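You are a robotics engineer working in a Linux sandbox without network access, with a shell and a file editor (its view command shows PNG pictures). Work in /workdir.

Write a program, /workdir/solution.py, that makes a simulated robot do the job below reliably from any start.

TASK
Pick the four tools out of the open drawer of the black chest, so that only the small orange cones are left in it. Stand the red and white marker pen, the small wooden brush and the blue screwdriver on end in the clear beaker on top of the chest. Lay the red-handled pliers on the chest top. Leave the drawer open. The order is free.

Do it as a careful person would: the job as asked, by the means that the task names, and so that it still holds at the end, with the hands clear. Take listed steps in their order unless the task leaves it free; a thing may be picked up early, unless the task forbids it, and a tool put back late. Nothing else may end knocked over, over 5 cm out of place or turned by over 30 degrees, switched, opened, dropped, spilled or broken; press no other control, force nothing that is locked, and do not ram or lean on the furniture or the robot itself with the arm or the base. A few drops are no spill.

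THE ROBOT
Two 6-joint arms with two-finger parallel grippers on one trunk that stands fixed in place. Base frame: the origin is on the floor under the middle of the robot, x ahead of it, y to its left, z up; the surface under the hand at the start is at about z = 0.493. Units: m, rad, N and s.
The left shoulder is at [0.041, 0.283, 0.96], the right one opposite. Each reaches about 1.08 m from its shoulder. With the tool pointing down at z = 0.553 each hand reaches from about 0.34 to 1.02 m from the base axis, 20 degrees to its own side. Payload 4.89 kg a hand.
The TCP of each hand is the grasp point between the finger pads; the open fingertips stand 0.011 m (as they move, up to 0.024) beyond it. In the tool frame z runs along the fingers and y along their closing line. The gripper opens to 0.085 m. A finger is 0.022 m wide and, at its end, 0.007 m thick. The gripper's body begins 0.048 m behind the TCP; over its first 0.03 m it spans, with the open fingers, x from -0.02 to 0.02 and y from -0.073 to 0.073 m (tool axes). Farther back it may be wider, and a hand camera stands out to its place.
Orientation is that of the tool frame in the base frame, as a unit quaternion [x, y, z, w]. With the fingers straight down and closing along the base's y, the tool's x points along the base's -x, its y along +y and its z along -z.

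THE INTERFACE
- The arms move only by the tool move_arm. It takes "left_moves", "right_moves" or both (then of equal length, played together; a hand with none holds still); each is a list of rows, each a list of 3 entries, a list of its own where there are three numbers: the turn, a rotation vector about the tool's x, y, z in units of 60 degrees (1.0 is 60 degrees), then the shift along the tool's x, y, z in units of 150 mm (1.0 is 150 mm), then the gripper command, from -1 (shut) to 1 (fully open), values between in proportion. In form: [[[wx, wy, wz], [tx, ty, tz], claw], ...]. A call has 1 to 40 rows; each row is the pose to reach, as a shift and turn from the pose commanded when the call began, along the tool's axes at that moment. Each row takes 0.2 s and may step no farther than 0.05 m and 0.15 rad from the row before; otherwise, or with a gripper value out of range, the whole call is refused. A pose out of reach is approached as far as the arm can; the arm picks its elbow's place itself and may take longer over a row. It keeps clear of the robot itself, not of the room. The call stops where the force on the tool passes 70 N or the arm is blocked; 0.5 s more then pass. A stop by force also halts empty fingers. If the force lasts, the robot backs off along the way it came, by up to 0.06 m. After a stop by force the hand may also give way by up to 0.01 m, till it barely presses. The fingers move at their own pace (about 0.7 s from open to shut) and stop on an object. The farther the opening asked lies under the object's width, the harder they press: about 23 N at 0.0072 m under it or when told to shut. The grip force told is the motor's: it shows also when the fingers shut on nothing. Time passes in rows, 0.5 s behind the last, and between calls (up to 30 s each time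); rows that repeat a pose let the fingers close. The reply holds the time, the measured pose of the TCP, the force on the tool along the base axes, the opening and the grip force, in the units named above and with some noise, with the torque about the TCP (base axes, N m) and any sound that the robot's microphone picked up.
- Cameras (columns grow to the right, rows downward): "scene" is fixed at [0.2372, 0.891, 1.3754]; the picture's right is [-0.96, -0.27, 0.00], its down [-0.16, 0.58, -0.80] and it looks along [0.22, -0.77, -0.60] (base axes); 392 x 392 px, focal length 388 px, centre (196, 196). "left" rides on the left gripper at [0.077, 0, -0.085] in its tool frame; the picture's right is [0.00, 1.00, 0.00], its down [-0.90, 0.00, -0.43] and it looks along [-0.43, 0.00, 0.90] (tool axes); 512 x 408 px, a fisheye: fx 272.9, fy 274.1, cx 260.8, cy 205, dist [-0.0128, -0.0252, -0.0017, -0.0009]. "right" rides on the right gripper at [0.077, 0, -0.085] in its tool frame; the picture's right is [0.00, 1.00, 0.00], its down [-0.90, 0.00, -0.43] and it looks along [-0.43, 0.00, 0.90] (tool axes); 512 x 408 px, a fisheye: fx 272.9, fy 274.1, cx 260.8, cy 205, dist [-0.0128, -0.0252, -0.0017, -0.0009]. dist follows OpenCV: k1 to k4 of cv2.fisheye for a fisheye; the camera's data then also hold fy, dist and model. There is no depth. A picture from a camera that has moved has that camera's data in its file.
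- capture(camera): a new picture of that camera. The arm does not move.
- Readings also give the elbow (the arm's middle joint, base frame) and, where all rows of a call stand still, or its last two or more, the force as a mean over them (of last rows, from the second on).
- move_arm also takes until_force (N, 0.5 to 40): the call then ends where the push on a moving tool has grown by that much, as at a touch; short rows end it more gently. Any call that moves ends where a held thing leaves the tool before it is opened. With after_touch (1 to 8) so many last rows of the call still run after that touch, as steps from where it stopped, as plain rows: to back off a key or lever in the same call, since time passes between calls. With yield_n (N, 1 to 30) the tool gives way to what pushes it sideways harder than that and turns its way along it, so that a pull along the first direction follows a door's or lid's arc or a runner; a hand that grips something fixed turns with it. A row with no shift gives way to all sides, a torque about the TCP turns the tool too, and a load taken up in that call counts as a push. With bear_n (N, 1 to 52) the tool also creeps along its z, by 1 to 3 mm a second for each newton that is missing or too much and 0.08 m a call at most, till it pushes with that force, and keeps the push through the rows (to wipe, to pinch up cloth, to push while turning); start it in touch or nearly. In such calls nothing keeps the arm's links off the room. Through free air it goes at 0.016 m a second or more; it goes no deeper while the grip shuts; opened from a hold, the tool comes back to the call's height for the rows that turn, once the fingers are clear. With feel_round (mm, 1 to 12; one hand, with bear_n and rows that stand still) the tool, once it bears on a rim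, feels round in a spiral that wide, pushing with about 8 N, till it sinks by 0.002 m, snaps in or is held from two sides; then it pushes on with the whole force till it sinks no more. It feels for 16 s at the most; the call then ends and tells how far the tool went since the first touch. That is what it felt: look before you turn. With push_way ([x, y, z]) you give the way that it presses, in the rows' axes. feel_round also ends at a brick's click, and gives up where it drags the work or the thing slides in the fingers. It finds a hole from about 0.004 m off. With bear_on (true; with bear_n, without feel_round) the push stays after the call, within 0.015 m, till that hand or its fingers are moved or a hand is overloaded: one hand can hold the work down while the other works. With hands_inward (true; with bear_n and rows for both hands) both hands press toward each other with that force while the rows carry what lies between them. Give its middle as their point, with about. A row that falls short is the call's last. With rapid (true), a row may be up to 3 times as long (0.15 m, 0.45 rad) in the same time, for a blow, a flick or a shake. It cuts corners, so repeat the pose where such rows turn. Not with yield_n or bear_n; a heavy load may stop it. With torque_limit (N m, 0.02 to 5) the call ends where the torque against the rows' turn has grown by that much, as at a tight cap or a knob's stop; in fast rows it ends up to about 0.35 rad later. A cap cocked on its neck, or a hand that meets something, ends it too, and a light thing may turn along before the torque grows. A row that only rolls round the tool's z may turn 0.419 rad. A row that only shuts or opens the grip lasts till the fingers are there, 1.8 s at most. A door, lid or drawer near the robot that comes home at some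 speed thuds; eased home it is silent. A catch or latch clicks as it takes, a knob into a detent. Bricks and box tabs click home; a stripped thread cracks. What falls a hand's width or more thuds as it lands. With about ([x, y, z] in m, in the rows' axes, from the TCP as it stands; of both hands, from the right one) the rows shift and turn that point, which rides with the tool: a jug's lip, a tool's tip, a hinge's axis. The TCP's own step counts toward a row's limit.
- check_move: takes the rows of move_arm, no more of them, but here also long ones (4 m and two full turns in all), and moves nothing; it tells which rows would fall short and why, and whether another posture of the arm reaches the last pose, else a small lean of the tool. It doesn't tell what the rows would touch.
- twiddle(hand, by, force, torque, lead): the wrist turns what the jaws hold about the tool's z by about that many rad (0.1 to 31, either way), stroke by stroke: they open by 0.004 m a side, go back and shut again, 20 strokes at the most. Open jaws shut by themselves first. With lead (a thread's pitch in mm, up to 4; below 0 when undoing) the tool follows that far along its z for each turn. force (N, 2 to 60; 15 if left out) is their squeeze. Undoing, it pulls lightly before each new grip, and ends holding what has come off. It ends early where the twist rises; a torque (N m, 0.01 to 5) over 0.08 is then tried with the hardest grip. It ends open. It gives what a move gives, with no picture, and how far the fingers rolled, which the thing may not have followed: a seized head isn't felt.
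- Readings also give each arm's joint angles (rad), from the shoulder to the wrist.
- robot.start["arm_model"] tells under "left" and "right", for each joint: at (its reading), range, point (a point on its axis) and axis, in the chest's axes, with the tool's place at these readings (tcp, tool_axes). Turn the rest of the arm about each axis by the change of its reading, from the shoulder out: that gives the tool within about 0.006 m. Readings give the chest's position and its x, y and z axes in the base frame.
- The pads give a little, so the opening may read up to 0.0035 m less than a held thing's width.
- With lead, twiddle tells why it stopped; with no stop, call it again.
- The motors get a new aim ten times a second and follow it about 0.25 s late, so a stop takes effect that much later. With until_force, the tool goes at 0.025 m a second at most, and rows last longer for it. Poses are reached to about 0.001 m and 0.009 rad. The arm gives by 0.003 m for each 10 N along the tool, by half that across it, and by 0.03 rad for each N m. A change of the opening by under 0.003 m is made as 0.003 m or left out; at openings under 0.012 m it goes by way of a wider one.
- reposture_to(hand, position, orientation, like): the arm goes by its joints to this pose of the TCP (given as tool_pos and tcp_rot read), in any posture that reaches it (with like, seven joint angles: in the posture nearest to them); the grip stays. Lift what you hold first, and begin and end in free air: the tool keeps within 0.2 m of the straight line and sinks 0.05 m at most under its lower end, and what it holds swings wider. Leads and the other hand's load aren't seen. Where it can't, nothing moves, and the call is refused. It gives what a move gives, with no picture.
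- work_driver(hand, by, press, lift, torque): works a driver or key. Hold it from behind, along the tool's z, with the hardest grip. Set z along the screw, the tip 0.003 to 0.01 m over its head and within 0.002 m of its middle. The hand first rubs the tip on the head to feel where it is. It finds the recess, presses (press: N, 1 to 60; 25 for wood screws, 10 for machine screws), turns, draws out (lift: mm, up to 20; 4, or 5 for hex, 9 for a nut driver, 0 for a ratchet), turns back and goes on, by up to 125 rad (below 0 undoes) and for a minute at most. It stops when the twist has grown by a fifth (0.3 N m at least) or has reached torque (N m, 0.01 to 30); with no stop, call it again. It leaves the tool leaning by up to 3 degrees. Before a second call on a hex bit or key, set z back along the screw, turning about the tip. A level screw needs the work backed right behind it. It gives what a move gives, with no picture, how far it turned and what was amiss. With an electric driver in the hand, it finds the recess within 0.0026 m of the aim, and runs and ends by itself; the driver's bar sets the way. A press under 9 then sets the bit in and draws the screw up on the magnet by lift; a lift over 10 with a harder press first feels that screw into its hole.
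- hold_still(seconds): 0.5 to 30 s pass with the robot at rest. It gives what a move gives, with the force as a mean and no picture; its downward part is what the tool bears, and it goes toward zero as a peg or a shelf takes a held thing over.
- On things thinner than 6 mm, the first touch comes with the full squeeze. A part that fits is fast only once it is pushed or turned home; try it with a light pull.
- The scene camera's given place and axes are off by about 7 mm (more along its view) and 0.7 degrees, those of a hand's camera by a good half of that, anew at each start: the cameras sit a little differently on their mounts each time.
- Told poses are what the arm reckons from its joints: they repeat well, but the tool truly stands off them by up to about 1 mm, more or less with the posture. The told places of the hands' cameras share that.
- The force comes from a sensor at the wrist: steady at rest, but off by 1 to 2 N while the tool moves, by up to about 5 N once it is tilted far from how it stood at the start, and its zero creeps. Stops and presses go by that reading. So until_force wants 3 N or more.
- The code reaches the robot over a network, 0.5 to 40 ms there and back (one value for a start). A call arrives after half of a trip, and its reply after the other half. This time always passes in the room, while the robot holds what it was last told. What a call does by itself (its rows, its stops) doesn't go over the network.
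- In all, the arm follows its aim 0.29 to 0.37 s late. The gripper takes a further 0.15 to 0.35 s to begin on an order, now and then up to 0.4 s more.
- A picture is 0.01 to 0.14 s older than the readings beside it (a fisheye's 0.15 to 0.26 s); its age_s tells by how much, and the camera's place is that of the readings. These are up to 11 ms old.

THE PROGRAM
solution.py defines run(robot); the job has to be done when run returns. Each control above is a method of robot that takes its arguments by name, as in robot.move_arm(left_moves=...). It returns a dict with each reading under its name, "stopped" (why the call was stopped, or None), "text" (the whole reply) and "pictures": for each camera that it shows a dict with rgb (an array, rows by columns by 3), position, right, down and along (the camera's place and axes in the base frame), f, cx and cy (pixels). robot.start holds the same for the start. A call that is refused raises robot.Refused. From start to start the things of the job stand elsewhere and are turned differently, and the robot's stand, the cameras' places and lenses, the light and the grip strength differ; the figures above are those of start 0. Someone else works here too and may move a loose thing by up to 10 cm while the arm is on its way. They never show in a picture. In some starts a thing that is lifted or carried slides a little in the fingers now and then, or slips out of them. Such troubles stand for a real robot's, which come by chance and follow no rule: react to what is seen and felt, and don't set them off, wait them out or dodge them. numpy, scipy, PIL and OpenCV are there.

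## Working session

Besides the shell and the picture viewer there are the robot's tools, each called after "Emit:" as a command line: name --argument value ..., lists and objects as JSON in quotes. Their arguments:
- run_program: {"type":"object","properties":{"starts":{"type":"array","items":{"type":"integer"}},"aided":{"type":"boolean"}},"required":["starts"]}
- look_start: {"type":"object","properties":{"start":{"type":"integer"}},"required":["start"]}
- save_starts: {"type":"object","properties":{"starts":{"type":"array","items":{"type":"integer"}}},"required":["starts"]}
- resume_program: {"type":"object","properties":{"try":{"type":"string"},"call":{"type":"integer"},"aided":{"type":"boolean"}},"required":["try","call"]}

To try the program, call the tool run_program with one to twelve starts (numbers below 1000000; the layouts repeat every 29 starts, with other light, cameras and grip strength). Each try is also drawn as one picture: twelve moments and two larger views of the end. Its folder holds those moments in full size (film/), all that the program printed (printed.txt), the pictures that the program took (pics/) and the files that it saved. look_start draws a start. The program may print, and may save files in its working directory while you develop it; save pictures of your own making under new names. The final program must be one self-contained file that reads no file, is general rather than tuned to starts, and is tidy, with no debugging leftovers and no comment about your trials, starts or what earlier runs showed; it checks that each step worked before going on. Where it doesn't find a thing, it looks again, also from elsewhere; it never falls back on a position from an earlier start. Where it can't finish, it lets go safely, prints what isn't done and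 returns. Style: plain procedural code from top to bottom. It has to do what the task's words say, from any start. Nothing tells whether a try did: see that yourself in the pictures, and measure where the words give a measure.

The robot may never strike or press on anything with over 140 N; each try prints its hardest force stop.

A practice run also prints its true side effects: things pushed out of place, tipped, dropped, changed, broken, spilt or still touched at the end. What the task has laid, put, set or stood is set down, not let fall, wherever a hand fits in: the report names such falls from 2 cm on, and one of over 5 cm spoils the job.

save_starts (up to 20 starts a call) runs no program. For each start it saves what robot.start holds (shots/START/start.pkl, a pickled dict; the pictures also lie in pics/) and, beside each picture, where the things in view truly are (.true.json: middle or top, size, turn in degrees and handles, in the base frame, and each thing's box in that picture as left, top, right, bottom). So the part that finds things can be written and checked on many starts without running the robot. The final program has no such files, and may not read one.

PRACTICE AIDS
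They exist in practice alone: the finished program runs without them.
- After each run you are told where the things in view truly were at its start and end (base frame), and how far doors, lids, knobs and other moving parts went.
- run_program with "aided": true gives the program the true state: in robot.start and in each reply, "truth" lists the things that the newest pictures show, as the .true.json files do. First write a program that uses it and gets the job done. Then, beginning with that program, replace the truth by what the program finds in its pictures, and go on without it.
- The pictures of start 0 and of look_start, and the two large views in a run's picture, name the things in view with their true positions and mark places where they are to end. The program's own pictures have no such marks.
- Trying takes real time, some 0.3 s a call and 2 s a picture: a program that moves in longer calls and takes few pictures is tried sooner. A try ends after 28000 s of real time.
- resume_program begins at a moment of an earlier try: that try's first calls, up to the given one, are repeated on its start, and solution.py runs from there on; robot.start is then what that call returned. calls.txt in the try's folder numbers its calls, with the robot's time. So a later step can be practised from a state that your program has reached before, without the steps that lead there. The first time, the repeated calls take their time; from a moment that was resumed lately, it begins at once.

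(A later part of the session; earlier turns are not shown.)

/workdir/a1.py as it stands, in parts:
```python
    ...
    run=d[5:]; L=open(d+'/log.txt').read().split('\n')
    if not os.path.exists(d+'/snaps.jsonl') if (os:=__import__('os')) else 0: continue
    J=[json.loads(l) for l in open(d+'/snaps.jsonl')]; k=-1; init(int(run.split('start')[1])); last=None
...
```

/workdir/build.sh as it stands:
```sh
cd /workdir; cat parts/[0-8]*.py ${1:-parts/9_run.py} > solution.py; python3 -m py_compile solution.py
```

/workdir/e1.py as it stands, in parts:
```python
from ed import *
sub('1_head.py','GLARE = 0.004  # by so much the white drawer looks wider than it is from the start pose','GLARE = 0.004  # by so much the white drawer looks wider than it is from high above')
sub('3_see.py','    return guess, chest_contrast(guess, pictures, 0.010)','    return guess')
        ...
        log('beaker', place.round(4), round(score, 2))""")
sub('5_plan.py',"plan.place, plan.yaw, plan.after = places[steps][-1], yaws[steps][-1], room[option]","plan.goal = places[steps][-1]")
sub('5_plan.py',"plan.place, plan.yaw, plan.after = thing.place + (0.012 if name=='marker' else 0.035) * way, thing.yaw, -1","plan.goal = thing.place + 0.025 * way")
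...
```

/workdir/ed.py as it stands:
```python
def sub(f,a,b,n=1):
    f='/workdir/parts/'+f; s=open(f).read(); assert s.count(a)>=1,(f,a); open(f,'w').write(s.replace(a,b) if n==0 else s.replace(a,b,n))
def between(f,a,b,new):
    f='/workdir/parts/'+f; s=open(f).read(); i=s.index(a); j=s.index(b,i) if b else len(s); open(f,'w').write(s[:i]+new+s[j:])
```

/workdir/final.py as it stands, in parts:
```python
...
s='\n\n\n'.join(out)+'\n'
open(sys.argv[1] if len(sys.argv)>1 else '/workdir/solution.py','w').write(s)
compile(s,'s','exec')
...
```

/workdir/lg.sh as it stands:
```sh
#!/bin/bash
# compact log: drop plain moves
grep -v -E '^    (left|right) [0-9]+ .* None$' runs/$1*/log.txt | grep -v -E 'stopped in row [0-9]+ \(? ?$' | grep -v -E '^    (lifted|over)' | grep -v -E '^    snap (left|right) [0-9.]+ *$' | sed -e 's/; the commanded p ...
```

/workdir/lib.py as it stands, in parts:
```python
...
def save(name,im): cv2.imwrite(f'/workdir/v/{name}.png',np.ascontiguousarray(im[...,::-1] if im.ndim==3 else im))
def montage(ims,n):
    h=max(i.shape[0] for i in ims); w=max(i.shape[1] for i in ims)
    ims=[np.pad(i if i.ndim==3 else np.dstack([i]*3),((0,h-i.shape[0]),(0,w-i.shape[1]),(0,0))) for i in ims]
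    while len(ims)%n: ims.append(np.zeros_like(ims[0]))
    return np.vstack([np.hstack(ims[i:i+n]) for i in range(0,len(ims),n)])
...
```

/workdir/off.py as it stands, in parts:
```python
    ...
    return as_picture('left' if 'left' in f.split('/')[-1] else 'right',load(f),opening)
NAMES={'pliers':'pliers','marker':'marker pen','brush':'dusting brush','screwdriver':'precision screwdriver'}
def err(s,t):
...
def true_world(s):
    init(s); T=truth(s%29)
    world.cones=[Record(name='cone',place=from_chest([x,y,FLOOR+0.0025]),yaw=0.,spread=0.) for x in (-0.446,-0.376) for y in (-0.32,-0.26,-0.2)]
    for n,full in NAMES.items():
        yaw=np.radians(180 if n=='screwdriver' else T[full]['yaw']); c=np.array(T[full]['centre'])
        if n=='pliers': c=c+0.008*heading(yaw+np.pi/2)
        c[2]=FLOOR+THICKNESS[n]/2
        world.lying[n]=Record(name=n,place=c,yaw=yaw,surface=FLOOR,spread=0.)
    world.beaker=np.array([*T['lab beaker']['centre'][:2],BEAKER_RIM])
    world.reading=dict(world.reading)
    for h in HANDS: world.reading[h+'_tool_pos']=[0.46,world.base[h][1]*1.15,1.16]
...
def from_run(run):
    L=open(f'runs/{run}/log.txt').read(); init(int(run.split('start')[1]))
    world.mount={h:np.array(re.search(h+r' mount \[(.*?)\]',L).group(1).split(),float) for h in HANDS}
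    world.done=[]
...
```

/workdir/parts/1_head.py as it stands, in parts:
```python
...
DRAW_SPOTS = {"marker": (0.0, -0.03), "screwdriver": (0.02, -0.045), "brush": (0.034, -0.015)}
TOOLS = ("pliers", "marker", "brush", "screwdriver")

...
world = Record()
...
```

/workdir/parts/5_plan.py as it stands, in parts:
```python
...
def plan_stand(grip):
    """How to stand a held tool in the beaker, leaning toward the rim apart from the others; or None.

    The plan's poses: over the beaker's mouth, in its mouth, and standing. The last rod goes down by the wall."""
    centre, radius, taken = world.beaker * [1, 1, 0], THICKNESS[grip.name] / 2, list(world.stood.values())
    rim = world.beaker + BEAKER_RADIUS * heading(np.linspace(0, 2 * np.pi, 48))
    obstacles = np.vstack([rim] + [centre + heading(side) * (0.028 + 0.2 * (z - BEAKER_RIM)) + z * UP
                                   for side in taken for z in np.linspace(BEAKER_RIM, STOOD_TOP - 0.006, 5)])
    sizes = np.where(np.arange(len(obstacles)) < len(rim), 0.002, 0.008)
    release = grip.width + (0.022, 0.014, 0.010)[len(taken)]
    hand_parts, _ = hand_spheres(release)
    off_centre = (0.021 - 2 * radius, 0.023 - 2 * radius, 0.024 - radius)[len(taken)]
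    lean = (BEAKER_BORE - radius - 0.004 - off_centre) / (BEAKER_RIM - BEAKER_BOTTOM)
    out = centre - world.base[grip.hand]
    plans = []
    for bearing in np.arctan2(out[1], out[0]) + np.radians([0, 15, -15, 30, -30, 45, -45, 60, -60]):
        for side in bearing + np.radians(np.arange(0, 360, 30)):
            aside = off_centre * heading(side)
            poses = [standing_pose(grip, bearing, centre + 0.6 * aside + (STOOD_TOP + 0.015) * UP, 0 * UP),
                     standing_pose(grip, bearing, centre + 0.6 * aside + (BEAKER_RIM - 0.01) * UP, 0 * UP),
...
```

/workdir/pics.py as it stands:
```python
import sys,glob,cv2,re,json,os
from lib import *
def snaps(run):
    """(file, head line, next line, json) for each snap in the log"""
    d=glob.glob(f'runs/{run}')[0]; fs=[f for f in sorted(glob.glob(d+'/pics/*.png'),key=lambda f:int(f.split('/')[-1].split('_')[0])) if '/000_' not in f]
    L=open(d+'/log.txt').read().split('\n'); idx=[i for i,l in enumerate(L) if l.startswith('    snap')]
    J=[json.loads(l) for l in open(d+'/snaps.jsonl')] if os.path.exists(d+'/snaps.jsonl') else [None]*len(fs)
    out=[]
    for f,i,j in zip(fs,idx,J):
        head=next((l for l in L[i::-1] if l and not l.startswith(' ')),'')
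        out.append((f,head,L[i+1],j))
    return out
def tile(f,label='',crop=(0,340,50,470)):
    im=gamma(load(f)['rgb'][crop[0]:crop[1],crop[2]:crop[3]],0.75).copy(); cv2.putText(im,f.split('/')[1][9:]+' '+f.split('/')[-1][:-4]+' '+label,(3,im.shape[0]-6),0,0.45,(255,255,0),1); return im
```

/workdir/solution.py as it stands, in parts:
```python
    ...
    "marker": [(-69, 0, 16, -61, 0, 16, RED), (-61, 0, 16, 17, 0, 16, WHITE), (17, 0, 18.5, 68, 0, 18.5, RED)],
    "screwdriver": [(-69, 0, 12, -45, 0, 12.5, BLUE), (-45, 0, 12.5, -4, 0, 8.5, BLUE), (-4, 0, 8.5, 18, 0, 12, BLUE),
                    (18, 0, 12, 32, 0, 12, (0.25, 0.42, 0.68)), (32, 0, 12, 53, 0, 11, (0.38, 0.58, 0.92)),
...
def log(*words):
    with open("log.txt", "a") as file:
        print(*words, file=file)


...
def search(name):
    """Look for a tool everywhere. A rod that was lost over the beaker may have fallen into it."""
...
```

```bash
cd /workdir && python3 - <<'EOF'
import json,glob,os,re
import numpy as np
for r in sorted(glob.glob('runs/0*_*')):
    if not os.path.exists(r+'/snaps.jsonl'): continue
    L=[json.loads(l) for l in open(r+'/snaps.jsonl')]
    if 'stood' not in L[0]: continue
    src=open(r+'/solution.py').read(); m=re.search(r'off_centre = (.*)',src)
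    pre=None;post=None
    for j in L:
        T={t['name']:t for t in j['truth'] or []}
        s=T.get('precision screwdriver'); b=T.get('lab beaker')
        if not s or not b: continue
        if j['grip'] and j['grip'][0]=='screwdriver': pre=s
        if 'screwdriver' in j['stood'] and post is None and s['centre'][2]>0.87:
            post=s; st=j['stood']; side=float(st['screwdriver']); d=np.array(s['centre'][:2])-b['centre'][:2]
            plan=re.findall(r'plan \[ *(-?\d+)\. +(-?\d+)\. +(-?\d+)\.\]',open(r+'/log.txt').read())
            rel=[int(p[2]) for p in plan if abs(int(p[1])-np.degrees(side))<1]
            print(r[5:],list(st).index('screwdriver'),180-s['tilt'],'r%.0f a%.0f'%(np.linalg.norm(d)*1000,(np.degrees(np.arctan2(d[1],d[0])-side)+180)%360-180),rel[-1:], {k[:3]:round((np.degrees(float(v)-side)+180)%360-180) for k,v in st.items() if k!='screwdriver'}, m and m.group(1)[-22:])
EOF
```

```text
010_start37 0 15 r23 a-25 [60] {} 0.021 - 2 * radius
010_start52 0 11 r24 a-3 [300] {} 0.021 - 2 * radius
010_start56 2 10 r25 a-5 [180] {'mar': -75, 'bru': 75} 0.021 - 2 * radius
012_start59 1 31 r8 a-108 [300] {'mar': 120} 0.021 - 2 * radius
012_start61 1 12 r22 a7 [300] {'mar': 150} 0.021 - 2 * radius
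012_start62 1 11 r22 a5 [300] {'mar': 99} 0.021 - 2 * radius
012_start65 1 14 r24 a21 [300] {'mar': 99} 0.021 - 2 * radius
012_start68 1 10 r23 a3 [300] {'mar': 135} 0.021 - 2 * radius
012_start72 1 10 r22 a-9 [300] {'mar': 120} 0.021 - 2 * radius
012_start74 1 33 r8 a-112 [300] {'mar': 120} 0.021 - 2 * radius
012_start75 1 15 r22 a-0 [300] {'mar': -180} 0.021 - 2 * radius
012_start76 1 11 r21 a-1 [300] {'mar': 135} 0.021 - 2 * radius
012_start78 1 10 r24 a-12 [300] {'mar': 120} 0.021 - 2 * radius
012_start83 1 12 r24 a4 [300] {'mar': 135} 0.021 - 2 * radius
013_start2 2 31 r9 a160 [240] {'mar': 180, 'bru': -90}  - radius)[len(taken)]
013_start21 2 31 r8 a147 [180] {'mar': -120, 'bru': 105}  - radius)[len(taken)]
013_start22 2 4 r27 a0 [210] {'mar': -135, 'bru': 120}  - radius)[len(taken)]
013_start26 2 180 r22 a12 [0] {'mar': 75, 'bru': -60}  - radius)[len(taken)]
013_start27 2 30 r11 a61 [180] {'mar': 58, 'bru': -60}  - radius)[len(taken)]
013_start28 2 4 r27 a1 [180] {'mar': -120, 'bru': 120}  - radius)[len(taken)]
013_start59 2 31 r8 a122 [180] {'mar': -120, 'bru': 105}  - radius)[len(taken)]
013_start61 2 31 r10 a-104 [150] {'mar': 120, 'bru': -120}  - radius)[len(taken)]
013_start74 2 5 r27 a-7 [180] {'mar': -120, 'bru': 120}  - radius)[len(taken)]
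013_start77 2 31 r9 a146 [240] {'mar': 135, 'bru': -135}  - radius)[len(taken)]
013_start78 2 31 r8 a138 [180] {'mar': -120, 'bru': 120}  - radius)[len(taken)]
015_start102 2 31 r9 a139 [180] {'mar': -120, 'bru': 120}  - radius)[len(taken)]
015_start104 2 5 r25 a-6 [210] {'mar': -120, 'bru': 120}  - radius)[len(taken)]
015_start110 2 3 r28 a10 [180] {'mar': -120, 'bru': 135}  - radius)[len(taken)]
015_start112 2 4 r27 a1 [330] {'mar': 120, 'bru': -139}  - radius)[len(taken)]
015_start14 2 32 r8 a-131 [150] {'mar': -135, 'bru': 120}  - radius)[len(taken)]
015_start26 2 32 r7 a128 [180] {'mar': -120, 'bru': 105}  - radius)[len(taken)]
015_start87 2 3 r26 a2 [180] {'mar': -165, 'bru': -75}  - radius)[len(taken)]
015_start92 2 31 r10 a-123 [150] {'mar': -139, 'bru': 135}  - radius)[len(taken)]
015_start94 2 32 r9 a-145 [120] {'mar': -126, 'bru': 129}  - radius)[len(taken)]
015_start96 2 31 r9 a-138 [120] {'mar': -126, 'bru': 120}  - radius)[len(taken)]
015_start98 2 3 r27 a2 [180] {'mar': -120, 'bru': 128}  - radius)[len(taken)]
015_start99 2 32 r7 a141 [180] {'mar': -105, 'bru': 120}  - radius)[len(taken)]
016_start117 2 31 r8 a102 [210] {'mar': -75, 'bru': 60}  - radius)[len(taken)]
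016_start118 2 31 r10 a102 [330] {'mar': 120, 'bru': -120}  - radius)[len(taken)]
016_start120 2 32 r9 a84 [120] {'mar': -126, 'bru': 120}  - radius)[len(taken)]
016_start122 2 31 r7 a160 [180] {'mar': -120, 'bru': 135}  - radius)[len(taken)]
016_start124 2 8 r25 a10 [180] {'mar': -120, 'bru': 135}  - radius)[len(taken)]
016_start126 2 4 r24 a-6 [180] {'mar': -120, 'bru': 105}  - radius)[len(taken)]
016_start129 2 31 r10 a121 [180] {'mar': -120, 'bru': 105}  - radius)[len(taken)]
016_start132 2 4 r24 a-2 [150] {'mar': -105, 'bru': 99}  - radius)[len(taken)]
016_start134 2 4 r25 a-3 [180] {'mar': -120, 'bru': 105}  - radius)[len(taken)]
016_start135 2 32 r9 a160 [240] {'mar': 135, 'bru': -105}  - radius)[len(taken)]
016_start136 2 31 r6 a149 [180] {'mar': -120, 'bru': 135}  - radius)[len(taken)]
```

```bash
cd /workdir && python3 - <<'EOF'
from ed import *
sub('1_head.py','TOOLS = (','''# How far from the beaker's middle a rod's foot goes, as the first, second or third rod. Round rods roll along
# the rim unless their foot is near the middle.
FOOT_OFFSETS = {"marker": (0.003, 0.010, 0.015), "brush": (0.013, 0.015, 0.020), "screwdriver": (0.003, 0.007, 0.007)}
TOOLS = (''')
sub('5_plan.py','off_centre = (0.021 - 2 * radius, 0.023 - 2 * radius, 0.024 - radius)[len(taken)]','off_centre = min(FOOT_OFFSETS[grip.name][len(taken)] + 0.004 * len(world.blocked), 0.024 - radius)')
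sub('5_plan.py',"in its mouth, and standing. The last rod goes down by the wall.","in its mouth, and standing.")
EOF
cat > st2.py <<'EOF'
import json,glob,os,re,sys
import numpy as np
for r in sorted(glob.glob(f'runs/{sys.argv[1]}_*')):
    L=[json.loads(l) for l in open(r+'/snaps.jsonl')]; log=open(r+'/log.txt').read(); out={}
    plan=re.findall(r'plan \[ *(-?\d+)\. +(-?\d+)\. +(-?\d+)\.\]',log)
    for j in L:
        T={t['name'].split()[-1]:t for t in j['truth'] or []}; b=T.get('beaker')
        for n,k in (('marker','pen'),('brush','brush'),('screwdriver','screwdriver')):
            s=T.get(k)
            if s and b and n in j['stood'] and s['centre'][2]>0.86:
                side=float(j['stood'][n]); d=np.array(s['centre'][:2])-b['centre'][:2]
                rel=[int(p[2]) for p in plan if abs(int(p[1])-np.degrees(side))<1]
                out[n[:3]]='%s t%d r%.0f a%.0f'%(rel[-1:],s['tilt'],np.linalg.norm(d)*1000,(np.degrees(np.arctan2(d[1],d[0])-side)+180)%360-180)
    print(r[14:],' | '.join(k+' '+v for k,v in out.items()),' stand',[x if x=='None' else round(float(x)*1000) for x in re.findall(r'  stand (\S+)',log)])
EOF
./build.sh
```

```text
(no output)
```

Emit:
run_program --starts '[119,137,138,140,143,144,145,150,151,152,154,156]' --aided true

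```text
start 119: the program ran to its end; ended at 721 s after 238 calls; force stops 0; side effects: none; picture: runs/017_start119/film.png
truly, at the start (base frame, m): precision screwdriver middle [0.618, -0.185, 0.5], turned -90.0 degrees; lab beaker middle [0.933, -0.331, 0.867], turned 134.0 degrees; dusting brush middle [0.778, 0.213, 0.498], turned 84.0 degrees; marker pen middle [0.612, 0.157, 0.502], turned 176.0 degrees; pliers middle [0.668, -0.126, 0.501], turned 174.0 degrees; black chest top top [1.055, 0.255, 0.82], turned -90.0 degrees
truly, at the end (base frame, m): precision screwdriver middle [0.912, -0.32, 0.896], turned -143.0 degrees; lab beaker middle [0.933, -0.331, 0.867], turned 134.0 degrees; dusting brush middle [0.924, -0.351, 0.889], turned -129.0 degrees; marker pen middle [0.946, -0.319, 0.891], turned -149.0 degrees; pliers middle [0.957, -0.083, 0.828], turned 166.0 degrees; black chest top top [1.055, 0.255, 0.82], turned -90.0 degrees
truly, parts that move: screwdriver swivel top turns from 0 (shut) to 360 (open) degrees: 0 at the start, 0 to 0 on the way, 0 at the end; top black chest drawer slides from 0 (shut) to 343 (open) mm: 0 at the start, 0 to 0 on the way, 0 at the end; second black chest drawer slides from 0 (shut) to 343 (open) mm: 340 at the start, 340 to 340 on the way, 340 at the end; third black chest drawer slides from 0 (shut) to 343 (open) mm: 0 at the start, 0 to 0 on the way, 0 at the end
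the fingers missed the brush

start 137: the program ran to its end; ended at 633 s after 207 calls; force stops 0; side effects: none; picture: runs/017_start137/film.png
truly, at the start (base frame, m): precision screwdriver middle [0.618, -0.135, 0.5], turned -90.0 degrees; lab beaker middle [0.954, -0.118, 0.867], turned 59.0 degrees; dusting brush middle [0.732, 0.355, 0.498], turned 66.0 degrees; marker pen middle [0.602, 0.18, 0.502], turned 15.0 degrees; pliers middle [0.786, -0.051, 0.501], turned -131.0 degrees; black chest top top [1.055, 0.305, 0.82], turned -90.0 degrees
truly, at the end (base frame, m): precision screwdriver middle [0.932, -0.118, 0.898], turned -116.0 degrees; lab beaker middle [0.954, -0.118, 0.867], turned 59.0 degrees; dusting brush middle [0.964, -0.141, 0.89], turned -29.0 degrees; marker pen middle [0.957, -0.097, 0.891], turned -102.0 degrees; pliers middle [0.907, 0.165, 0.828], turned -103.0 degrees; black chest top top [1.055, 0.305, 0.82], turned -90.0 degrees
truly, parts that move: screwdriver swivel top turns from 0 (shut) to 360 (open) degrees: 0 at the start, -0.3 to 0 on the way, -0.3 at the end; top black chest drawer slides from 0 (shut) to 343 (open) mm: 0 at the start, 0 to 0 on the way, 0 at the end; second black chest drawer slides from 0 (shut) to 343 (open) mm: 340 at the start, 340 to 340 on the way, 340 at the end; third black chest drawer slides from 0 (shut) to 343 (open) mm: 0 at the start, 0 to 0 on the way, 0 at the end
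the fingers missed the pliers
the left hand stopped on its way: stopped in row 12 (left hand): the held thing left the tool; the commanded pose is now the measured one
the right hand stopped on its way: stopped in row 34 (right hand): the held thing left the tool; the commanded pose is now the measured one

start 138: the program ran to its end; ended at 465 s after 159 calls; force stops 0; side effects: none; picture: runs/017_start138/film.png
truly, at the start (base frame, m): precision screwdriver middle [0.618, -0.185, 0.5], turned -90.0 degrees; lab beaker middle [1.0, -0.282, 0.867], turned -165.0 degrees; dusting brush middle [0.715, 0.235, 0.498], turned 175.0 degrees; marker pen middle [0.602, 0.158, 0.502], turned 158.0 degrees; pliers middle [0.819, 0.034, 0.501], turned 121.0 degrees; black chest top top [1.055, 0.255, 0.82], turned -90.0 degrees
truly, at the end (base frame, m): precision screwdriver middle [0.976, -0.278, 0.896], turned -126.0 degrees; lab beaker middle [1.0, -0.282, 0.867], turned -165.0 degrees; dusting brush middle [1.008, -0.305, 0.89], turned -140.0 degrees; marker pen middle [1.015, -0.271, 0.891], turned -147.0 degrees; pliers middle [0.941, 0.036, 0.828], turned 120.0 degrees; black chest top top [1.055, 0.255, 0.82], turned -90.0 degrees
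truly, parts that move: top black chest drawer slides from 0 (shut) to 343 (open) mm: 0 at the start, 0 to 0 on the way, 0 at the end; second black chest drawer slides from 0 (shut) to 343 (open) mm: 340 at the start, 340 to 340 on the way, 340 at the end; screwdriver swivel top turns from 0 (shut) to 360 (open) degrees: 0 at the start, 0 to 0 on the way, 0 at the end

start 140: the program ran to its end; ended at 698 s after 222 calls; force stops 0; side effects: none; picture: runs/017_start140/film.png
truly, at the start (base frame, m): precision screwdriver middle [0.668, -0.135, 0.5], turned -90.0 degrees; lab beaker middle [0.939, -0.234, 0.867], turned -142.0 degrees; dusting brush middle [0.856, 0.189, 0.498], turned 154.0 degrees; marker pen middle [0.644, 0.236, 0.502], turned -53.0 degrees; pliers middle [0.857, -0.125, 0.501], turned 96.0 degrees; black chest top top [1.105, 0.305, 0.82], turned -90.0 degrees
truly, at the end (base frame, m): lab beaker middle [0.939, -0.234, 0.867], turned -142.0 degrees; dusting brush middle [0.942, -0.258, 0.889], turned -105.0 degrees; pliers middle [0.987, 0.204, 0.828], turned 136.0 degrees; black chest top top [1.105, 0.305, 0.82], turned -90.0 degrees
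truly, parts that move: screwdriver swivel top turns from 0 (shut) to 360 (open) degrees: 0 at the start, 0 to 0 on the way, -0 at the end; top black chest drawer slides from 0 (shut) to 343 (open) mm: 0 at the start, 0 to 0 on the way, 0 at the end; second black chest drawer slides from 0 (shut) to 343 (open) mm: 340 at the start, 340 to 340.1 on the way, 340 at the end; white cupboard door turns from 0 (shut) to 108 (open) degrees: 0 at the start, 0 to 0 on the way, 0 at the end; third black chest drawer slides from 0 (shut) to 343 (open) mm: 0 at the start, 0 to 0 on the way, 0 at the end

start 143: the program ran to its end; ended at 1214 s after 404 calls; force stops 0; side effects: none; picture: runs/017_start143/film.png
truly, at the start (base frame, m): precision screwdriver middle [0.568, -0.185, 0.5], turned -90.0 degrees; lab beaker middle [1.017, 0.006, 0.867], turned 160.0 degrees; dusting brush middle [0.705, 0.192, 0.498], turned -11.0 degrees; marker pen middle [0.524, 0.196, 0.502], turned -101.0 degrees; pliers middle [0.731, -0.128, 0.501], turned 8.0 degrees; black chest top top [1.005, 0.255, 0.82], turned -90.0 degrees
truly, at the end (base frame, m): precision screwdriver middle [1.011, 0.018, 0.888], turned -56.0 degrees; lab beaker middle [1.014, 0.009, 0.867], turned 165.0 degrees; dusting brush middle [1.018, -0.012, 0.889], turned -75.0 degrees; marker pen middle [1.024, 0.023, 0.891], turned -174.0 degrees; pliers middle [0.876, -0.186, 0.828], turned -60.0 degrees; black chest top top [1.005, 0.255, 0.82], turned -90.0 degrees
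truly, parts that move: top black chest drawer slides from 0 (shut) to 343 (open) mm: 0 at the start, 0 to 0 on the way, 0 at the end; second black chest drawer slides from 0 (shut) to 343 (open) mm: 340 at the start, 339.9 to 340 on the way, 339.9 at the end; screwdriver swivel top turns from 0 (shut) to 360 (open) degrees: 0 at the start, -0.4 to 0 on the way, -0.1 at the end
the marker cannot be brought to the beaker

start 144: the program ran to its end; ended at 598 s after 196 calls; force stops 0; side effects: none; picture: runs/017_start144/film.png
truly, at the start (base frame, m): precision screwdriver middle [0.568, -0.185, 0.5], turned -90.0 degrees; lab beaker middle [0.855, -0.248, 0.867], turned 133.0 degrees; dusting brush middle [0.66, 0.322, 0.498], turned 10.0 degrees; marker pen middle [0.523, 0.224, 0.502], turned 61.0 degrees; pliers middle [0.739, 0.096, 0.501], turned 112.0 degrees; black chest top top [1.005, 0.255, 0.82], turned -90.0 degrees
truly, at the end (base frame, m): precision screwdriver middle [0.83, -0.252, 0.897], turned -78.0 degrees; lab beaker middle [0.855, -0.248, 0.867], turned 133.0 degrees; pliers middle [0.871, 0.095, 0.828], turned 105.0 degrees; black chest top top [1.005, 0.255, 0.82], turned -90.0 degrees
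truly, parts that move: screwdriver swivel top turns from 0 (shut) to 360 (open) degrees: 0 at the start, 0 to 0 on the way, -0 at the end; top black chest drawer slides from 0 (shut) to 343 (open) mm: 0 at the start, 0 to 0 on the way, 0 at the end; second black chest drawer slides from 0 (shut) to 343 (open) mm: 340 at the start, 340 to 340 on the way, 340 at the end; third black chest drawer slides from 0 (shut) to 343 (open) mm: 0 at the start, 0 to 0 on the way, 0 at the end

start 145: the program ran to its end; ended at 1059 s after 371 calls; force stops 0; side effects: none; picture: runs/017_start145/film.png
truly, at the start (base frame, m): precision screwdriver middle [0.418, -0.185, 0.5], turned -90.0 degrees; lab beaker middle [0.818, -0.336, 0.867], turned -98.0 degrees; dusting brush middle [0.51, 0.355, 0.498], turned 50.0 degrees; marker pen middle [0.4, 0.177, 0.502], turned -102.0 degrees; pliers middle [0.599, 0.071, 0.501], turned -36.0 degrees; black chest top top [0.855, 0.255, 0.82], turned -90.0 degrees
truly, at the end (base frame, m): precision screwdriver middle [0.804, -0.32, 0.898], turned -144.0 degrees; lab beaker middle [0.818, -0.336, 0.867], turned -98.0 degrees; dusting brush middle [0.808, -0.359, 0.889], turned -146.0 degrees; marker pen middle [0.836, -0.334, 0.891], turned -177.0 degrees; pliers middle [0.726, 0.088, 0.828], turned -60.0 degrees; black chest top top [0.855, 0.255, 0.82], turned -90.0 degrees; screwdriver swivel top middle [0.798, -0.31, 0.958], turned to 0.1 degrees (shut 0.0, open 360.0); dish cloth middle [0.866, -0.672, 1.101], its own corners [[0.7, -0.524, 1.101], [0.719, -0.826, 1.102], [1.022, -0.813, 1.101], [1.003, -0.511, 1.103]], 100% lying open
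truly, parts that move: screwdriver swivel top turns from 0 (shut) to 360 (open) degrees: 0 at the start, 0 to 0.4 on the way, 0.1 at the end; top black chest drawer slides from 0 (shut) to 343 (open) mm: 0 at the start, 0 to 0 on the way, 0 at the end; second black chest drawer slides from 0 (shut) to 343 (open) mm: 340 at the start, 340 to 340 on the way, 340 at the end; third black chest drawer slides from 0 (shut) to 343 (open) mm: 0 at the start, 0 to 0 on the way, 0 at the end
the right hand stopped on its way: stopped in row 7 (right hand): the held thing left the tool; the commanded pose is now the measured one
the brush slipped out of the fingers
the right hand stopped on its way: stopped in row 21 (right hand): the held thing left the tool; the commanded pose is now the measured one
the right hand stopped on its way: stopped in row 19 (right hand): the held thing left the tool; the commanded pose is now the measured one
the brush slipped out of the fingers
the right hand stopped on its way: stopped in row 9 (right hand): the held thing left the tool; the commanded pose is now the measured one
the right hand stopped on its way: stopped in row 7 (right hand): the held thing left the tool; the commanded pose is now the measured one
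the right hand stopped on its way: stopped in row 11 (right hand): the held thing left the tool; the commanded pose is now the measured one
the right hand stopped on its way: stopped in row 5 (right hand): the held thing left the tool; the commanded pose is now the measured one

start 150: the program ran to its end; ended at 682 s after 226 calls; force stops 0; side effects: none; picture: runs/017_start150/film.png
truly, at the start (base frame, m): precision screwdriver middle [0.618, -0.235, 0.5], turned -90.0 degrees; lab beaker middle [0.985, 0.04, 0.867], turned 76.0 degrees; dusting brush middle [0.667, 0.193, 0.498], turned -74.0 degrees; marker pen middle [0.584, 0.146, 0.502], turned -106.0 degrees; pliers middle [0.822, -0.016, 0.501], turned -111.0 degrees; black chest top top [1.055, 0.205, 0.82], turned -90.0 degrees
truly, at the end (base frame, m): precision screwdriver middle [0.963, 0.05, 0.897], turned -49.0 degrees; lab beaker middle [0.985, 0.04, 0.867], turned 76.0 degrees; dusting brush middle [0.991, 0.021, 0.889], turned -97.0 degrees; marker pen middle [1.001, 0.051, 0.892], turned -148.0 degrees; pliers middle [0.926, -0.197, 0.828], turned -135.0 degrees; black chest top top [1.055, 0.205, 0.82], turned -90.0 degrees
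truly, parts that move: top black chest drawer slides from 0 (shut) to 343 (open) mm: 0 at the start, 0 to 0 on the way, -0 at the end; second black chest drawer slides from 0 (shut) to 343 (open) mm: 340 at the start, 340 to 340.1 on the way, 340.1 at the end; screwdriver swivel top turns from 0 (shut) to 360 (open) degrees: 0 at the start, 0 to 0 on the way, -0 at the end
the left hand stopped on its way: stopped in row 31 (left hand): the held thing left the tool; the commanded pose is now the measured one
the left hand stopped on its way: stopped in row 18 (left hand): the held thing left the tool; the commanded pose is now the measured one
the right hand stopped on its way: stopped in row 24 (right hand): the held thing left the tool; the commanded pose is now the measured one

start 151: the program ran to its end; ended at 714 s after 232 calls; force stops 0; side effects: none; picture: runs/017_start151/film.png
truly, at the start (base frame, m): precision screwdriver middle [0.618, -0.185, 0.5], turned -90.0 degrees; lab beaker middle [0.984, 0.069, 0.867], turned 117.0 degrees; dusting brush middle [0.84, 0.055, 0.498], turned 88.0 degrees; marker pen middle [0.606, 0.17, 0.502], turned -8.0 degrees; pliers middle [0.823, -0.127, 0.501], turned -76.0 degrees; black chest top top [1.055, 0.255, 0.82], turned -90.0 degrees
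truly, at the end (base frame, m): precision screwdriver middle [0.96, 0.063, 0.897], turned -53.0 degrees; lab beaker middle [0.984, 0.069, 0.867], turned 116.0 degrees; dusting brush middle [0.98, 0.058, 0.883], turned -156.0 degrees; marker pen middle [0.983, 0.091, 0.891], turned -97.0 degrees; pliers middle [0.926, -0.159, 0.828], turned -58.0 degrees; black chest top top [1.055, 0.255, 0.82], turned -90.0 degrees
truly, parts that move: top black chest drawer slides from 0 (shut) to 343 (open) mm: 0 at the start, 0 to 0 on the way, 0 at the end; second black chest drawer slides from 0 (shut) to 343 (open) mm: 340 at the start, 340 to 340.1 on the way, 340.1 at the end; screwdriver swivel top turns from 0 (shut) to 360 (open) degrees: 0 at the start, 0 to 0 on the way, 0 at the end

start 152: the program ran to its end; ended at 575 s after 189 calls; force stops 0; side effects: none; picture: runs/017_start152/film.png
truly, at the start (base frame, m): precision screwdriver middle [0.569, -0.135, 0.5], turned -90.0 degrees; lab beaker middle [0.932, 0.091, 0.867], turned 143.0 degrees; dusting brush middle [0.527, 0.407, 0.498], turned 68.0 degrees; marker pen middle [0.531, 0.249, 0.502], turned -61.0 degrees; pliers middle [0.759, 0.212, 0.501], turned 104.0 degrees; black chest top top [1.005, 0.305, 0.82], turned -90.0 degrees
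truly, at the end (base frame, m): precision screwdriver middle [0.866, 0.057, 0.896], turned -46.0 degrees; lab beaker middle [0.89, 0.051, 0.867], turned 145.0 degrees; dusting brush middle [0.893, 0.031, 0.889], turned -99.0 degrees; marker pen middle [0.903, 0.063, 0.891], turned -148.0 degrees; pliers middle [0.905, -0.122, 0.828], turned 165.0 degrees; black chest top top [1.005, 0.305, 0.82], turned -90.0 degrees
truly, parts that move: top black chest drawer slides from 0 (shut) to 343 (open) mm: 0 at the start, 0 to 0 on the way, 0 at the end; second black chest drawer slides from 0 (shut) to 343 (open) mm: 340 at the start, 340 to 340.1 on the way, 340 at the end; screwdriver swivel top turns from 0 (shut) to 360 (open) degrees: 0 at the start, 0 to 0 on the way, 0 at the end

start 154: the program ran to its end; ended at 702 s after 219 calls; force stops 0; side effects: none; picture: runs/017_start154/film.png
truly, at the start (base frame, m): precision screwdriver middle [0.618, -0.185, 0.5], turned -90.0 degrees; lab beaker middle [0.917, -0.188, 0.867], turned 74.0 degrees; dusting brush middle [0.671, 0.325, 0.498], turned 167.0 degrees; marker pen middle [0.592, 0.224, 0.502], turned 87.0 degrees; pliers middle [0.75, 0.179, 0.501], turned 86.0 degrees; black chest top top [1.055, 0.255, 0.82], turned -90.0 degrees
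truly, at the end (base frame, m): precision screwdriver middle [0.897, -0.175, 0.897], turned -60.0 degrees; lab beaker middle [0.918, -0.188, 0.867], turned 74.0 degrees; dusting brush middle [0.912, -0.21, 0.889], turned -120.0 degrees; marker pen middle [0.937, -0.182, 0.891], turned -140.0 degrees; pliers middle [0.942, 0.175, 0.828], turned 60.0 degrees; black chest top top [1.055, 0.255, 0.82], turned -90.0 degrees
truly, parts that move: screwdriver swivel top turns from 0 (shut) to 360 (open) degrees: 0 at the start, 0 to 0 on the way, 0 at the end; top black chest drawer slides from 0 (shut) to 343 (open) mm: 0 at the start, 0 to 0 on the way, 0 at the end; second black chest drawer slides from 0 (shut) to 343 (open) mm: 340 at the start, 339.8 to 340 on the way, 339.9 at the end; third black chest drawer slides from 0 (shut) to 343 (open) mm: 0 at the start, 0 to 0 on the way, 0 at the end
the fingers missed the pliers

start 156: the program ran to its end; ended at 764 s after 265 calls; force stops 0; side effects: track cone was pushed out of place; picture: runs/017_start156/film.png
truly, at the start (base frame, m): precision screwdriver middle [0.619, -0.185, 0.5], turned -90.0 degrees; lab beaker middle [0.914, 0.107, 0.867], turned -92.0 degrees; dusting brush middle [0.807, 0.24, 0.498], turned 95.0 degrees; marker pen middle [0.61, 0.177, 0.502], turned -27.0 degrees; pliers middle [0.819, -0.111, 0.501], turned 128.0 degrees; black chest top top [1.055, 0.255, 0.82], turned -90.0 degrees
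truly, at the end (base frame, m): precision screwdriver middle [0.894, 0.095, 0.896], turned -57.0 degrees; lab beaker middle [0.914, 0.107, 0.867], turned -92.0 degrees; dusting brush middle [0.937, 0.096, 0.89], turned 92.0 degrees; marker pen middle [0.914, 0.126, 0.891], turned -87.0 degrees; pliers middle [0.937, -0.116, 0.828], turned 120.0 degrees; black chest top top [1.055, 0.255, 0.82], turned -90.0 degrees
truly, parts that move: screwdriver swivel top turns from 0 (shut) to 360 (open) degrees: 0 at the start, 0 to 0 on the way, 0 at the end; top black chest drawer slides from 0 (shut) to 343 (open) mm: 0 at the start, 0 to 0 on the way, 0 at the end; second black chest drawer slides from 0 (shut) to 343 (open) mm: 340 at the start, 340 to 340 on the way, 340 at the end; third black chest drawer slides from 0 (shut) to 343 (open) mm: 0 at the start, 0 to 0 on the way, 0 at the end
the marker slipped out of the fingers
the marker slipped out of the fingers
the screwdriver slipped out of the fingers
```

```bash
cd /workdir && python3 st2.py 017; ./lg.sh 017_start156 150 | grep -v -E "rim|early|seat" | head -44
```

```text
119 mar [60] t83 r18 a7 | bru [300] t90 r22 a-15 | scr [210] t169 r24 a-4  stand [-1, 1, 1]
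137 mar [60] t84 r21 a3 | bru [300] t89 r25 a9 | scr [180] t168 r22 a-4  stand [-1, 2, 4]
138 mar [60] t84 r19 a-2 | bru [300] t91 r24 a-4 | scr [210] t168 r24 a-3  stand [1, 4, 3]
140 mar [60] t82 r17 a1 | bru [300] t92 r24 a-20 | scr [180] t169 r25 a-0  stand [-2, 2, 0]
143 bru [270] t90 r21 a2 | scr [150] t149 r9 a-51 | mar [120] t75 r17 a-75  stand [1, 1, 17]
144 mar [60] t83 r20 a9 | bru [300] t90 r23 a-8 | scr [180] t170 r25 a-3  stand [-1, 1, 1]
145 mar [60] t83 r18 a0 | bru [300] t83 r25 a0 | scr [180] t169 r21 a5  stand [0, 2, 3]
150 mar [60] t101 r19 a-3 | bru [300] t90 r20 a-9 | scr [120] t170 r24 a-6  stand [-2, 3, -7]
151 mar [60] t84 r22 a5 | bru [300] t118 r12 a-93 | scr [180] t171 r25 a-14  stand [-1, 1, 14]
152 mar [60] t83 r18 a7 | bru [300] t90 r20 a-13 | scr [120] t169 r25 a1  stand [-1, 2, 1]
154 mar [60] t87 r20 a-7 | bru [300] t90 r23 a-16 | scr [120] t170 r25 a-2  stand [3, 0, -2]
156 mar [60] t83 r19 a-2 | bru [300] t90 r25 a-5 | scr [180] t166 r23 a-1  stand [-2, 3, -6]
beaker [0.9189 0.0922 0.914 ] 0.29
    see brush:0.91/1.00/0.81/0.00@[0.809  0.2345],96 scr:0.91/1.00/0.94/0.00@[ 0.6226 -0.1851],180 pliers:0.89/1.00/0.95/0.01@[ 0.8192 -0.1166],128 ma
right mount [-0.0015 -0.0029 -0.0061  0.0021  0.0089  0.0046] 0.1057 6
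left mount [-0.0033  0.0037  0.0026 -0.0007  0.0062  0.0011] 0.1104 6
[ 1.0520e+00  2.5915e-01  5.7213e-04 -5.3553e-01]
    see brush:0.91/1.00/0.80/0.00@[0.8055 0.2432],96 scr:0.91/1.00/0.94/0.00@[ 0.6158 -0.1835],180 pliers:0.89/1.00/0.95/0.01@[ 0.8145 -0.1148],127 ma
    see brush:0.89/1.00/0.94/0.00@[0.8065 0.2402],95 pliers:0.83/1.00/0.65/0.01@[ 0.8126 -0.1144],128 marker:0.79/1.00/0.90/0.00@[0.6089 0.1772],333 0
pick pliers right 45.0 0.005 -1 0.0690
    see pliers:0.92/1.00/0.96/0.01@[ 0.8144 -0.1168],128 scr:0.90/1.00/0.72/0.00@[ 0.6141 -0.186 ],180 0 6
  lay 0.0047
    see pliers:0.97/1.00/0.96/0.01@[ 0.9298 -0.1212],120 0 6
pick marker right 0.0 0.0 1 0.038
    see marker:0.89/1.00/0.92/0.00@[0.6055 0.1791],333 0 6
  lay 0.0002
    see marker:0.88/1.00/0.92/0.00@[0.6109 0.1962],121 brush:0.86/1.00/0.64/0.00@[0.8057 0.2419],95 1 6
pick marker right 35.0 -0.054 1.0 0.038
    see marker:0.93/1.00/0.93/0.00@[0.6082 0.2011],120 brush:0.87/1.00/0.75/0.00@[0.8066 0.2437],95 0 6
    right 8 {} t 269 [0.651  0.1282 0.5757] [ 0.3  0.1 -0.9] 0.0 stopped in row 6 (right hand): the held thing left the tool
TROUBLE the marker slipped out of the fingers
    see brush:0.88/0.94/0.77/0.00@[0.8064 0.2387],95 marker:0.86/1.00/1.00/0.00@[0.6151 0.1867],120 scr:0.76/0.96/0.59/0.00@[ 0.6161 -0.1803],178 1 6
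pick marker right 35.0 -0.054 1.0 0.038
    see marker:0.93/1.00/0.93/0.00@[0.614  0.1889],121 brush:0.87/1.00/0.74/0.00@[0.8068 0.2441],95 1 6
    right 8 {} t 320 [0.6619 0.1072 0.5945] [ 0.6  0.4 -0.6] 0.0 stopped in row 8 (right hand): the held thing left the tool
TROUBLE the marker slipped out of the fingers
    see marker:0.85/1.00/1.00/0.00@[0.6291 0.1644],121 scr:0.78/0.99/0.61/0.00@[ 0.6163 -0.1803],178 1 6
pick marker right 25.0 -0.054 1.0 0.038
    see marker:0.92/1.00/0.97/0.00@[0.6283 0.1659],121 brush:0.87/1.00/0.75/0.00@[0.8062 0.2434],95 1 6
    snap right 0.0168 inhand along -1 y 1 across -2 tilt 69
  plan [32. 92. 60.] 0.0172
    snap right 0.0168 inhand along -1 y 1 across -2 tilt 89
  stand -0.0017
  standing marker 0.5 [('scr', False, np.float64(0.2)), ('bru', False, np.float64(0.0))]
push brush left False 0.0024 to [0.7779 0.2344 0.497 ]
    see brush:0.88/1.00/0.97/0.00@[0.7795 0.2379],118 0 6
pick brush left 35.0 0.054 -1.0 0.036
    see brush:0.96/1.00/0.93/0.00@[0.7802 0.2368],118 0 6
    snap left 0.014 inhand along -0 y 0 across 2 tilt 77
  plan [ 40. 340. 300.] 0.0098
    snap left 0.014 inhand along -0 y -1 across 1 tilt 90
  stand 0.0026
  standing brush 0.06 [('mar', True, np.float64(0.48)), ('scr', False, np.float64(0.34))]
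  standing brush 0.25 [('mar', True, np.float64(0.5)), ('scr', False, np.float64(0.21))]
  standing brush 0.33 [('mar', True, np.float64(0.5)), ('scr', False, np.float64(0.4))]
pick scr left 0.0 -0.03 -1 0.0335
```

```bash
cd /workdir && tail -n +1 runs/017_start156/log.txt | awk '/pick screwdriver/{f=1} f' | grep -v -E "rim|early|seat" | grep -v -E '^    snap (left|right) [0-9.]+ *$' | sed -e 's/screwdriver/scr/g' | cut -c1-150 | head -48; python3 - <<'EOF'
from pics import *
S=snaps('017_start156'); i=next(i for i,s in enumerate(S) if 'pick screwdriver' in s[1])
save('a',montage([tile(s[0],s[1][:20],(0,300,60,460)) for s in S[i:i+6]],3))
EOF
```

```text
pick scr left 0.0 -0.03 -1 0.0335
    left 4 {} t 542 [0.8247 0.0552 1.028 ] [-1.5 -3.   3.4] 0.0335 None
    left 34 {} t 550 [ 0.6951 -0.1168  0.7233] [ 0.  -0.5  1.7] 0.0335 None
    left 13 {} t 553 [ 0.6464 -0.1836  0.608 ] [0.  0.3 0.9] 0.0335 None
    see scr:0.94/1.00/0.88/0.00@[ 0.6149 -0.1844],180 6 6
    left 1 {} t 556 [ 0.6456 -0.1847  0.6082] [-0.4  0.2  0.7] 0.0335 None
    left 22 {'until_force': 4} t 561 [ 0.6445 -0.1848  0.5219] [-0.3  0.3  0.6] 0.0335 None
    left 14 {'until_force': 3} t 564 [ 0.6445 -0.1848  0.5167] [-0.3  0.1  0.8] 0.0335 stopped in row 10 
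    left 1 {} t 565 [ 0.645  -0.1841  0.5184] [-0.4  0.2  0.2] 0.0335 None
    left 4 {} t 567 [ 0.6449 -0.184   0.5184] [-0.2  0.1  0.2] 0.0121 None
    left 3 {} t 568 [ 0.6461 -0.1847  0.5298] [-0.4  0.1 -0.4] 0.0121 None
    left 8 {} t 570 [ 0.6439 -0.1837  0.6088] [ 0.1  0.  -0.2] 0.0121 None
    left 27 {} t 577 [ 0.6327 -0.1647  0.6083] [0.  0.1 0. ] 0.0117 None
    left 22 {'until_force': 4} t 582 [ 0.6337 -0.1633  0.5228] [ 0.  -0.2  1.3] 0.0113 None
    left 13 {'until_force': 3} t 584 [ 0.6329 -0.1637  0.5186] [-0.1  0.1  1.1] 0.0113 stopped in row 8 (
  lay 0.0005000217391345485
    left 4 {} t 586 [ 0.6329 -0.1637  0.5186] [-0.3  0.1  0.3] 0.0335 None
    left 18 {'until_force': 8} t 590 [ 0.6331 -0.1638  0.6086] [-0.4  0.3 -0.2] 0.0335 None
    see scr:0.95/1.00/0.89/0.00@[ 0.6332 -0.1891],270 2 6
pick scr right 35.0 -0.05 1.0 0.0345
    left 29 {} t 602 [0.4627 0.4823 1.1617] [-0.4 -0.1  0.4] 0.0335 None
    right 4 {} t 604 [ 0.4581 -0.4818  1.1572] [-0.8 -0.4  0. ] 0.0343 None
    right 30 {} t 611 [ 0.6326 -0.0977  0.5992] [-0.2 -1.8  0.4] 0.0343 None
    see scr:0.96/1.00/0.95/0.00@[ 0.6332 -0.1894],270 0 6
    right 1 {} t 614 [ 0.6323 -0.0978  0.5991] [-0.4 -1.9  0.7] 0.0343 None
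    right 21 {'until_force': 4} t 619 [ 0.633  -0.133   0.5235] [ 0.  -1.5  0.5] 0.0343 None
    right 13 {'until_force': 3} t 622 [ 0.633  -0.1327  0.5186] [ 0.1 -1.9  0.6] 0.0343 stopped in row 10 
    right 1 {} t 622 [ 0.6331 -0.1318  0.5199] [-0.4 -1.9  0.6] 0.0343 None
    right 4 {} t 625 [ 0.6331 -0.1318  0.5199] [-0.4 -1.8  0.4] 0.0125 None
    right 4 {} t 626 [ 0.633  -0.1332  0.5324] [-0.1 -1.6 -0.4] 0.0125 None
    right 8 {} t 628 [ 0.6325 -0.0977  0.5993] [-0.4 -1.9  0.1] 0.0 stopped in row 8 (right hand): the held thing left the tool; the commanded pose is
TROUBLE the scr slipped out of the fingers
    right 21 {} t 634 [ 0.6796 -0.1545  0.6766] [-0.2 -0.2 -0.5] 0.0 None
    right 4 {} t 636 [ 0.6796 -0.1546  0.6767] [-0.4 -0.2 -0.1] 0.085 None
    see scr:0.94/1.00/0.98/0.00@[ 0.6329 -0.1208],267 6 6
pick scr right 0.0 0.02 1 0.034
    right 4 {} t 646 [ 0.6796 -0.1546  0.6767] [-0.2 -0.2 -0.2] 0.0335 None
    right 17 {} t 650 [ 0.6322 -0.1415  0.6077] [0.4 0.1 0.2] 0.0335 None
    see scr:0.94/1.00/0.89/0.00@[ 0.6329 -0.121 ],266 0 6
    right 1 {} t 654 [ 0.6314 -0.1416  0.6078] [0.1 0.  0.3] 0.0335 None
    right 22 {'until_force': 4} t 658 [ 0.6317 -0.141   0.5216] [-0.3 -0.4  0.4] 0.0335 None
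    right 13 {'until_force': 3} t 661 [ 0.6314 -0.1411  0.5164] [-0.4 -0.3  1.1] 0.0335 stopped in row 9 (
    right 1 {} t 662 [ 0.6314 -0.1411  0.5181] [-0.3 -0.6  0.1] 0.0335 None
    right 4 {} t 664 [ 0.6314 -0.1411  0.5183] [-0.6 -0.4  0. ] 0.0125 None
    right 3 {} t 665 [ 0.6312 -0.1411  0.5295] [-0.7 -0.8 -0.6] 0.0125 None
    right 8 {} t 667 [ 0.6318 -0.1413  0.6085] [-0.2  0.3 -0.6] 0.0125 None
    right 4 {} t 669 [ 0.633  -0.2146  0.6085] [-0.3  0.4  0. ] 0.0125 None
    right 22 {'until_force': 4} t 674 [ 0.6319 -0.2143  0.5226] [-0.2 -0.2  0. ] 0.0125 None
```

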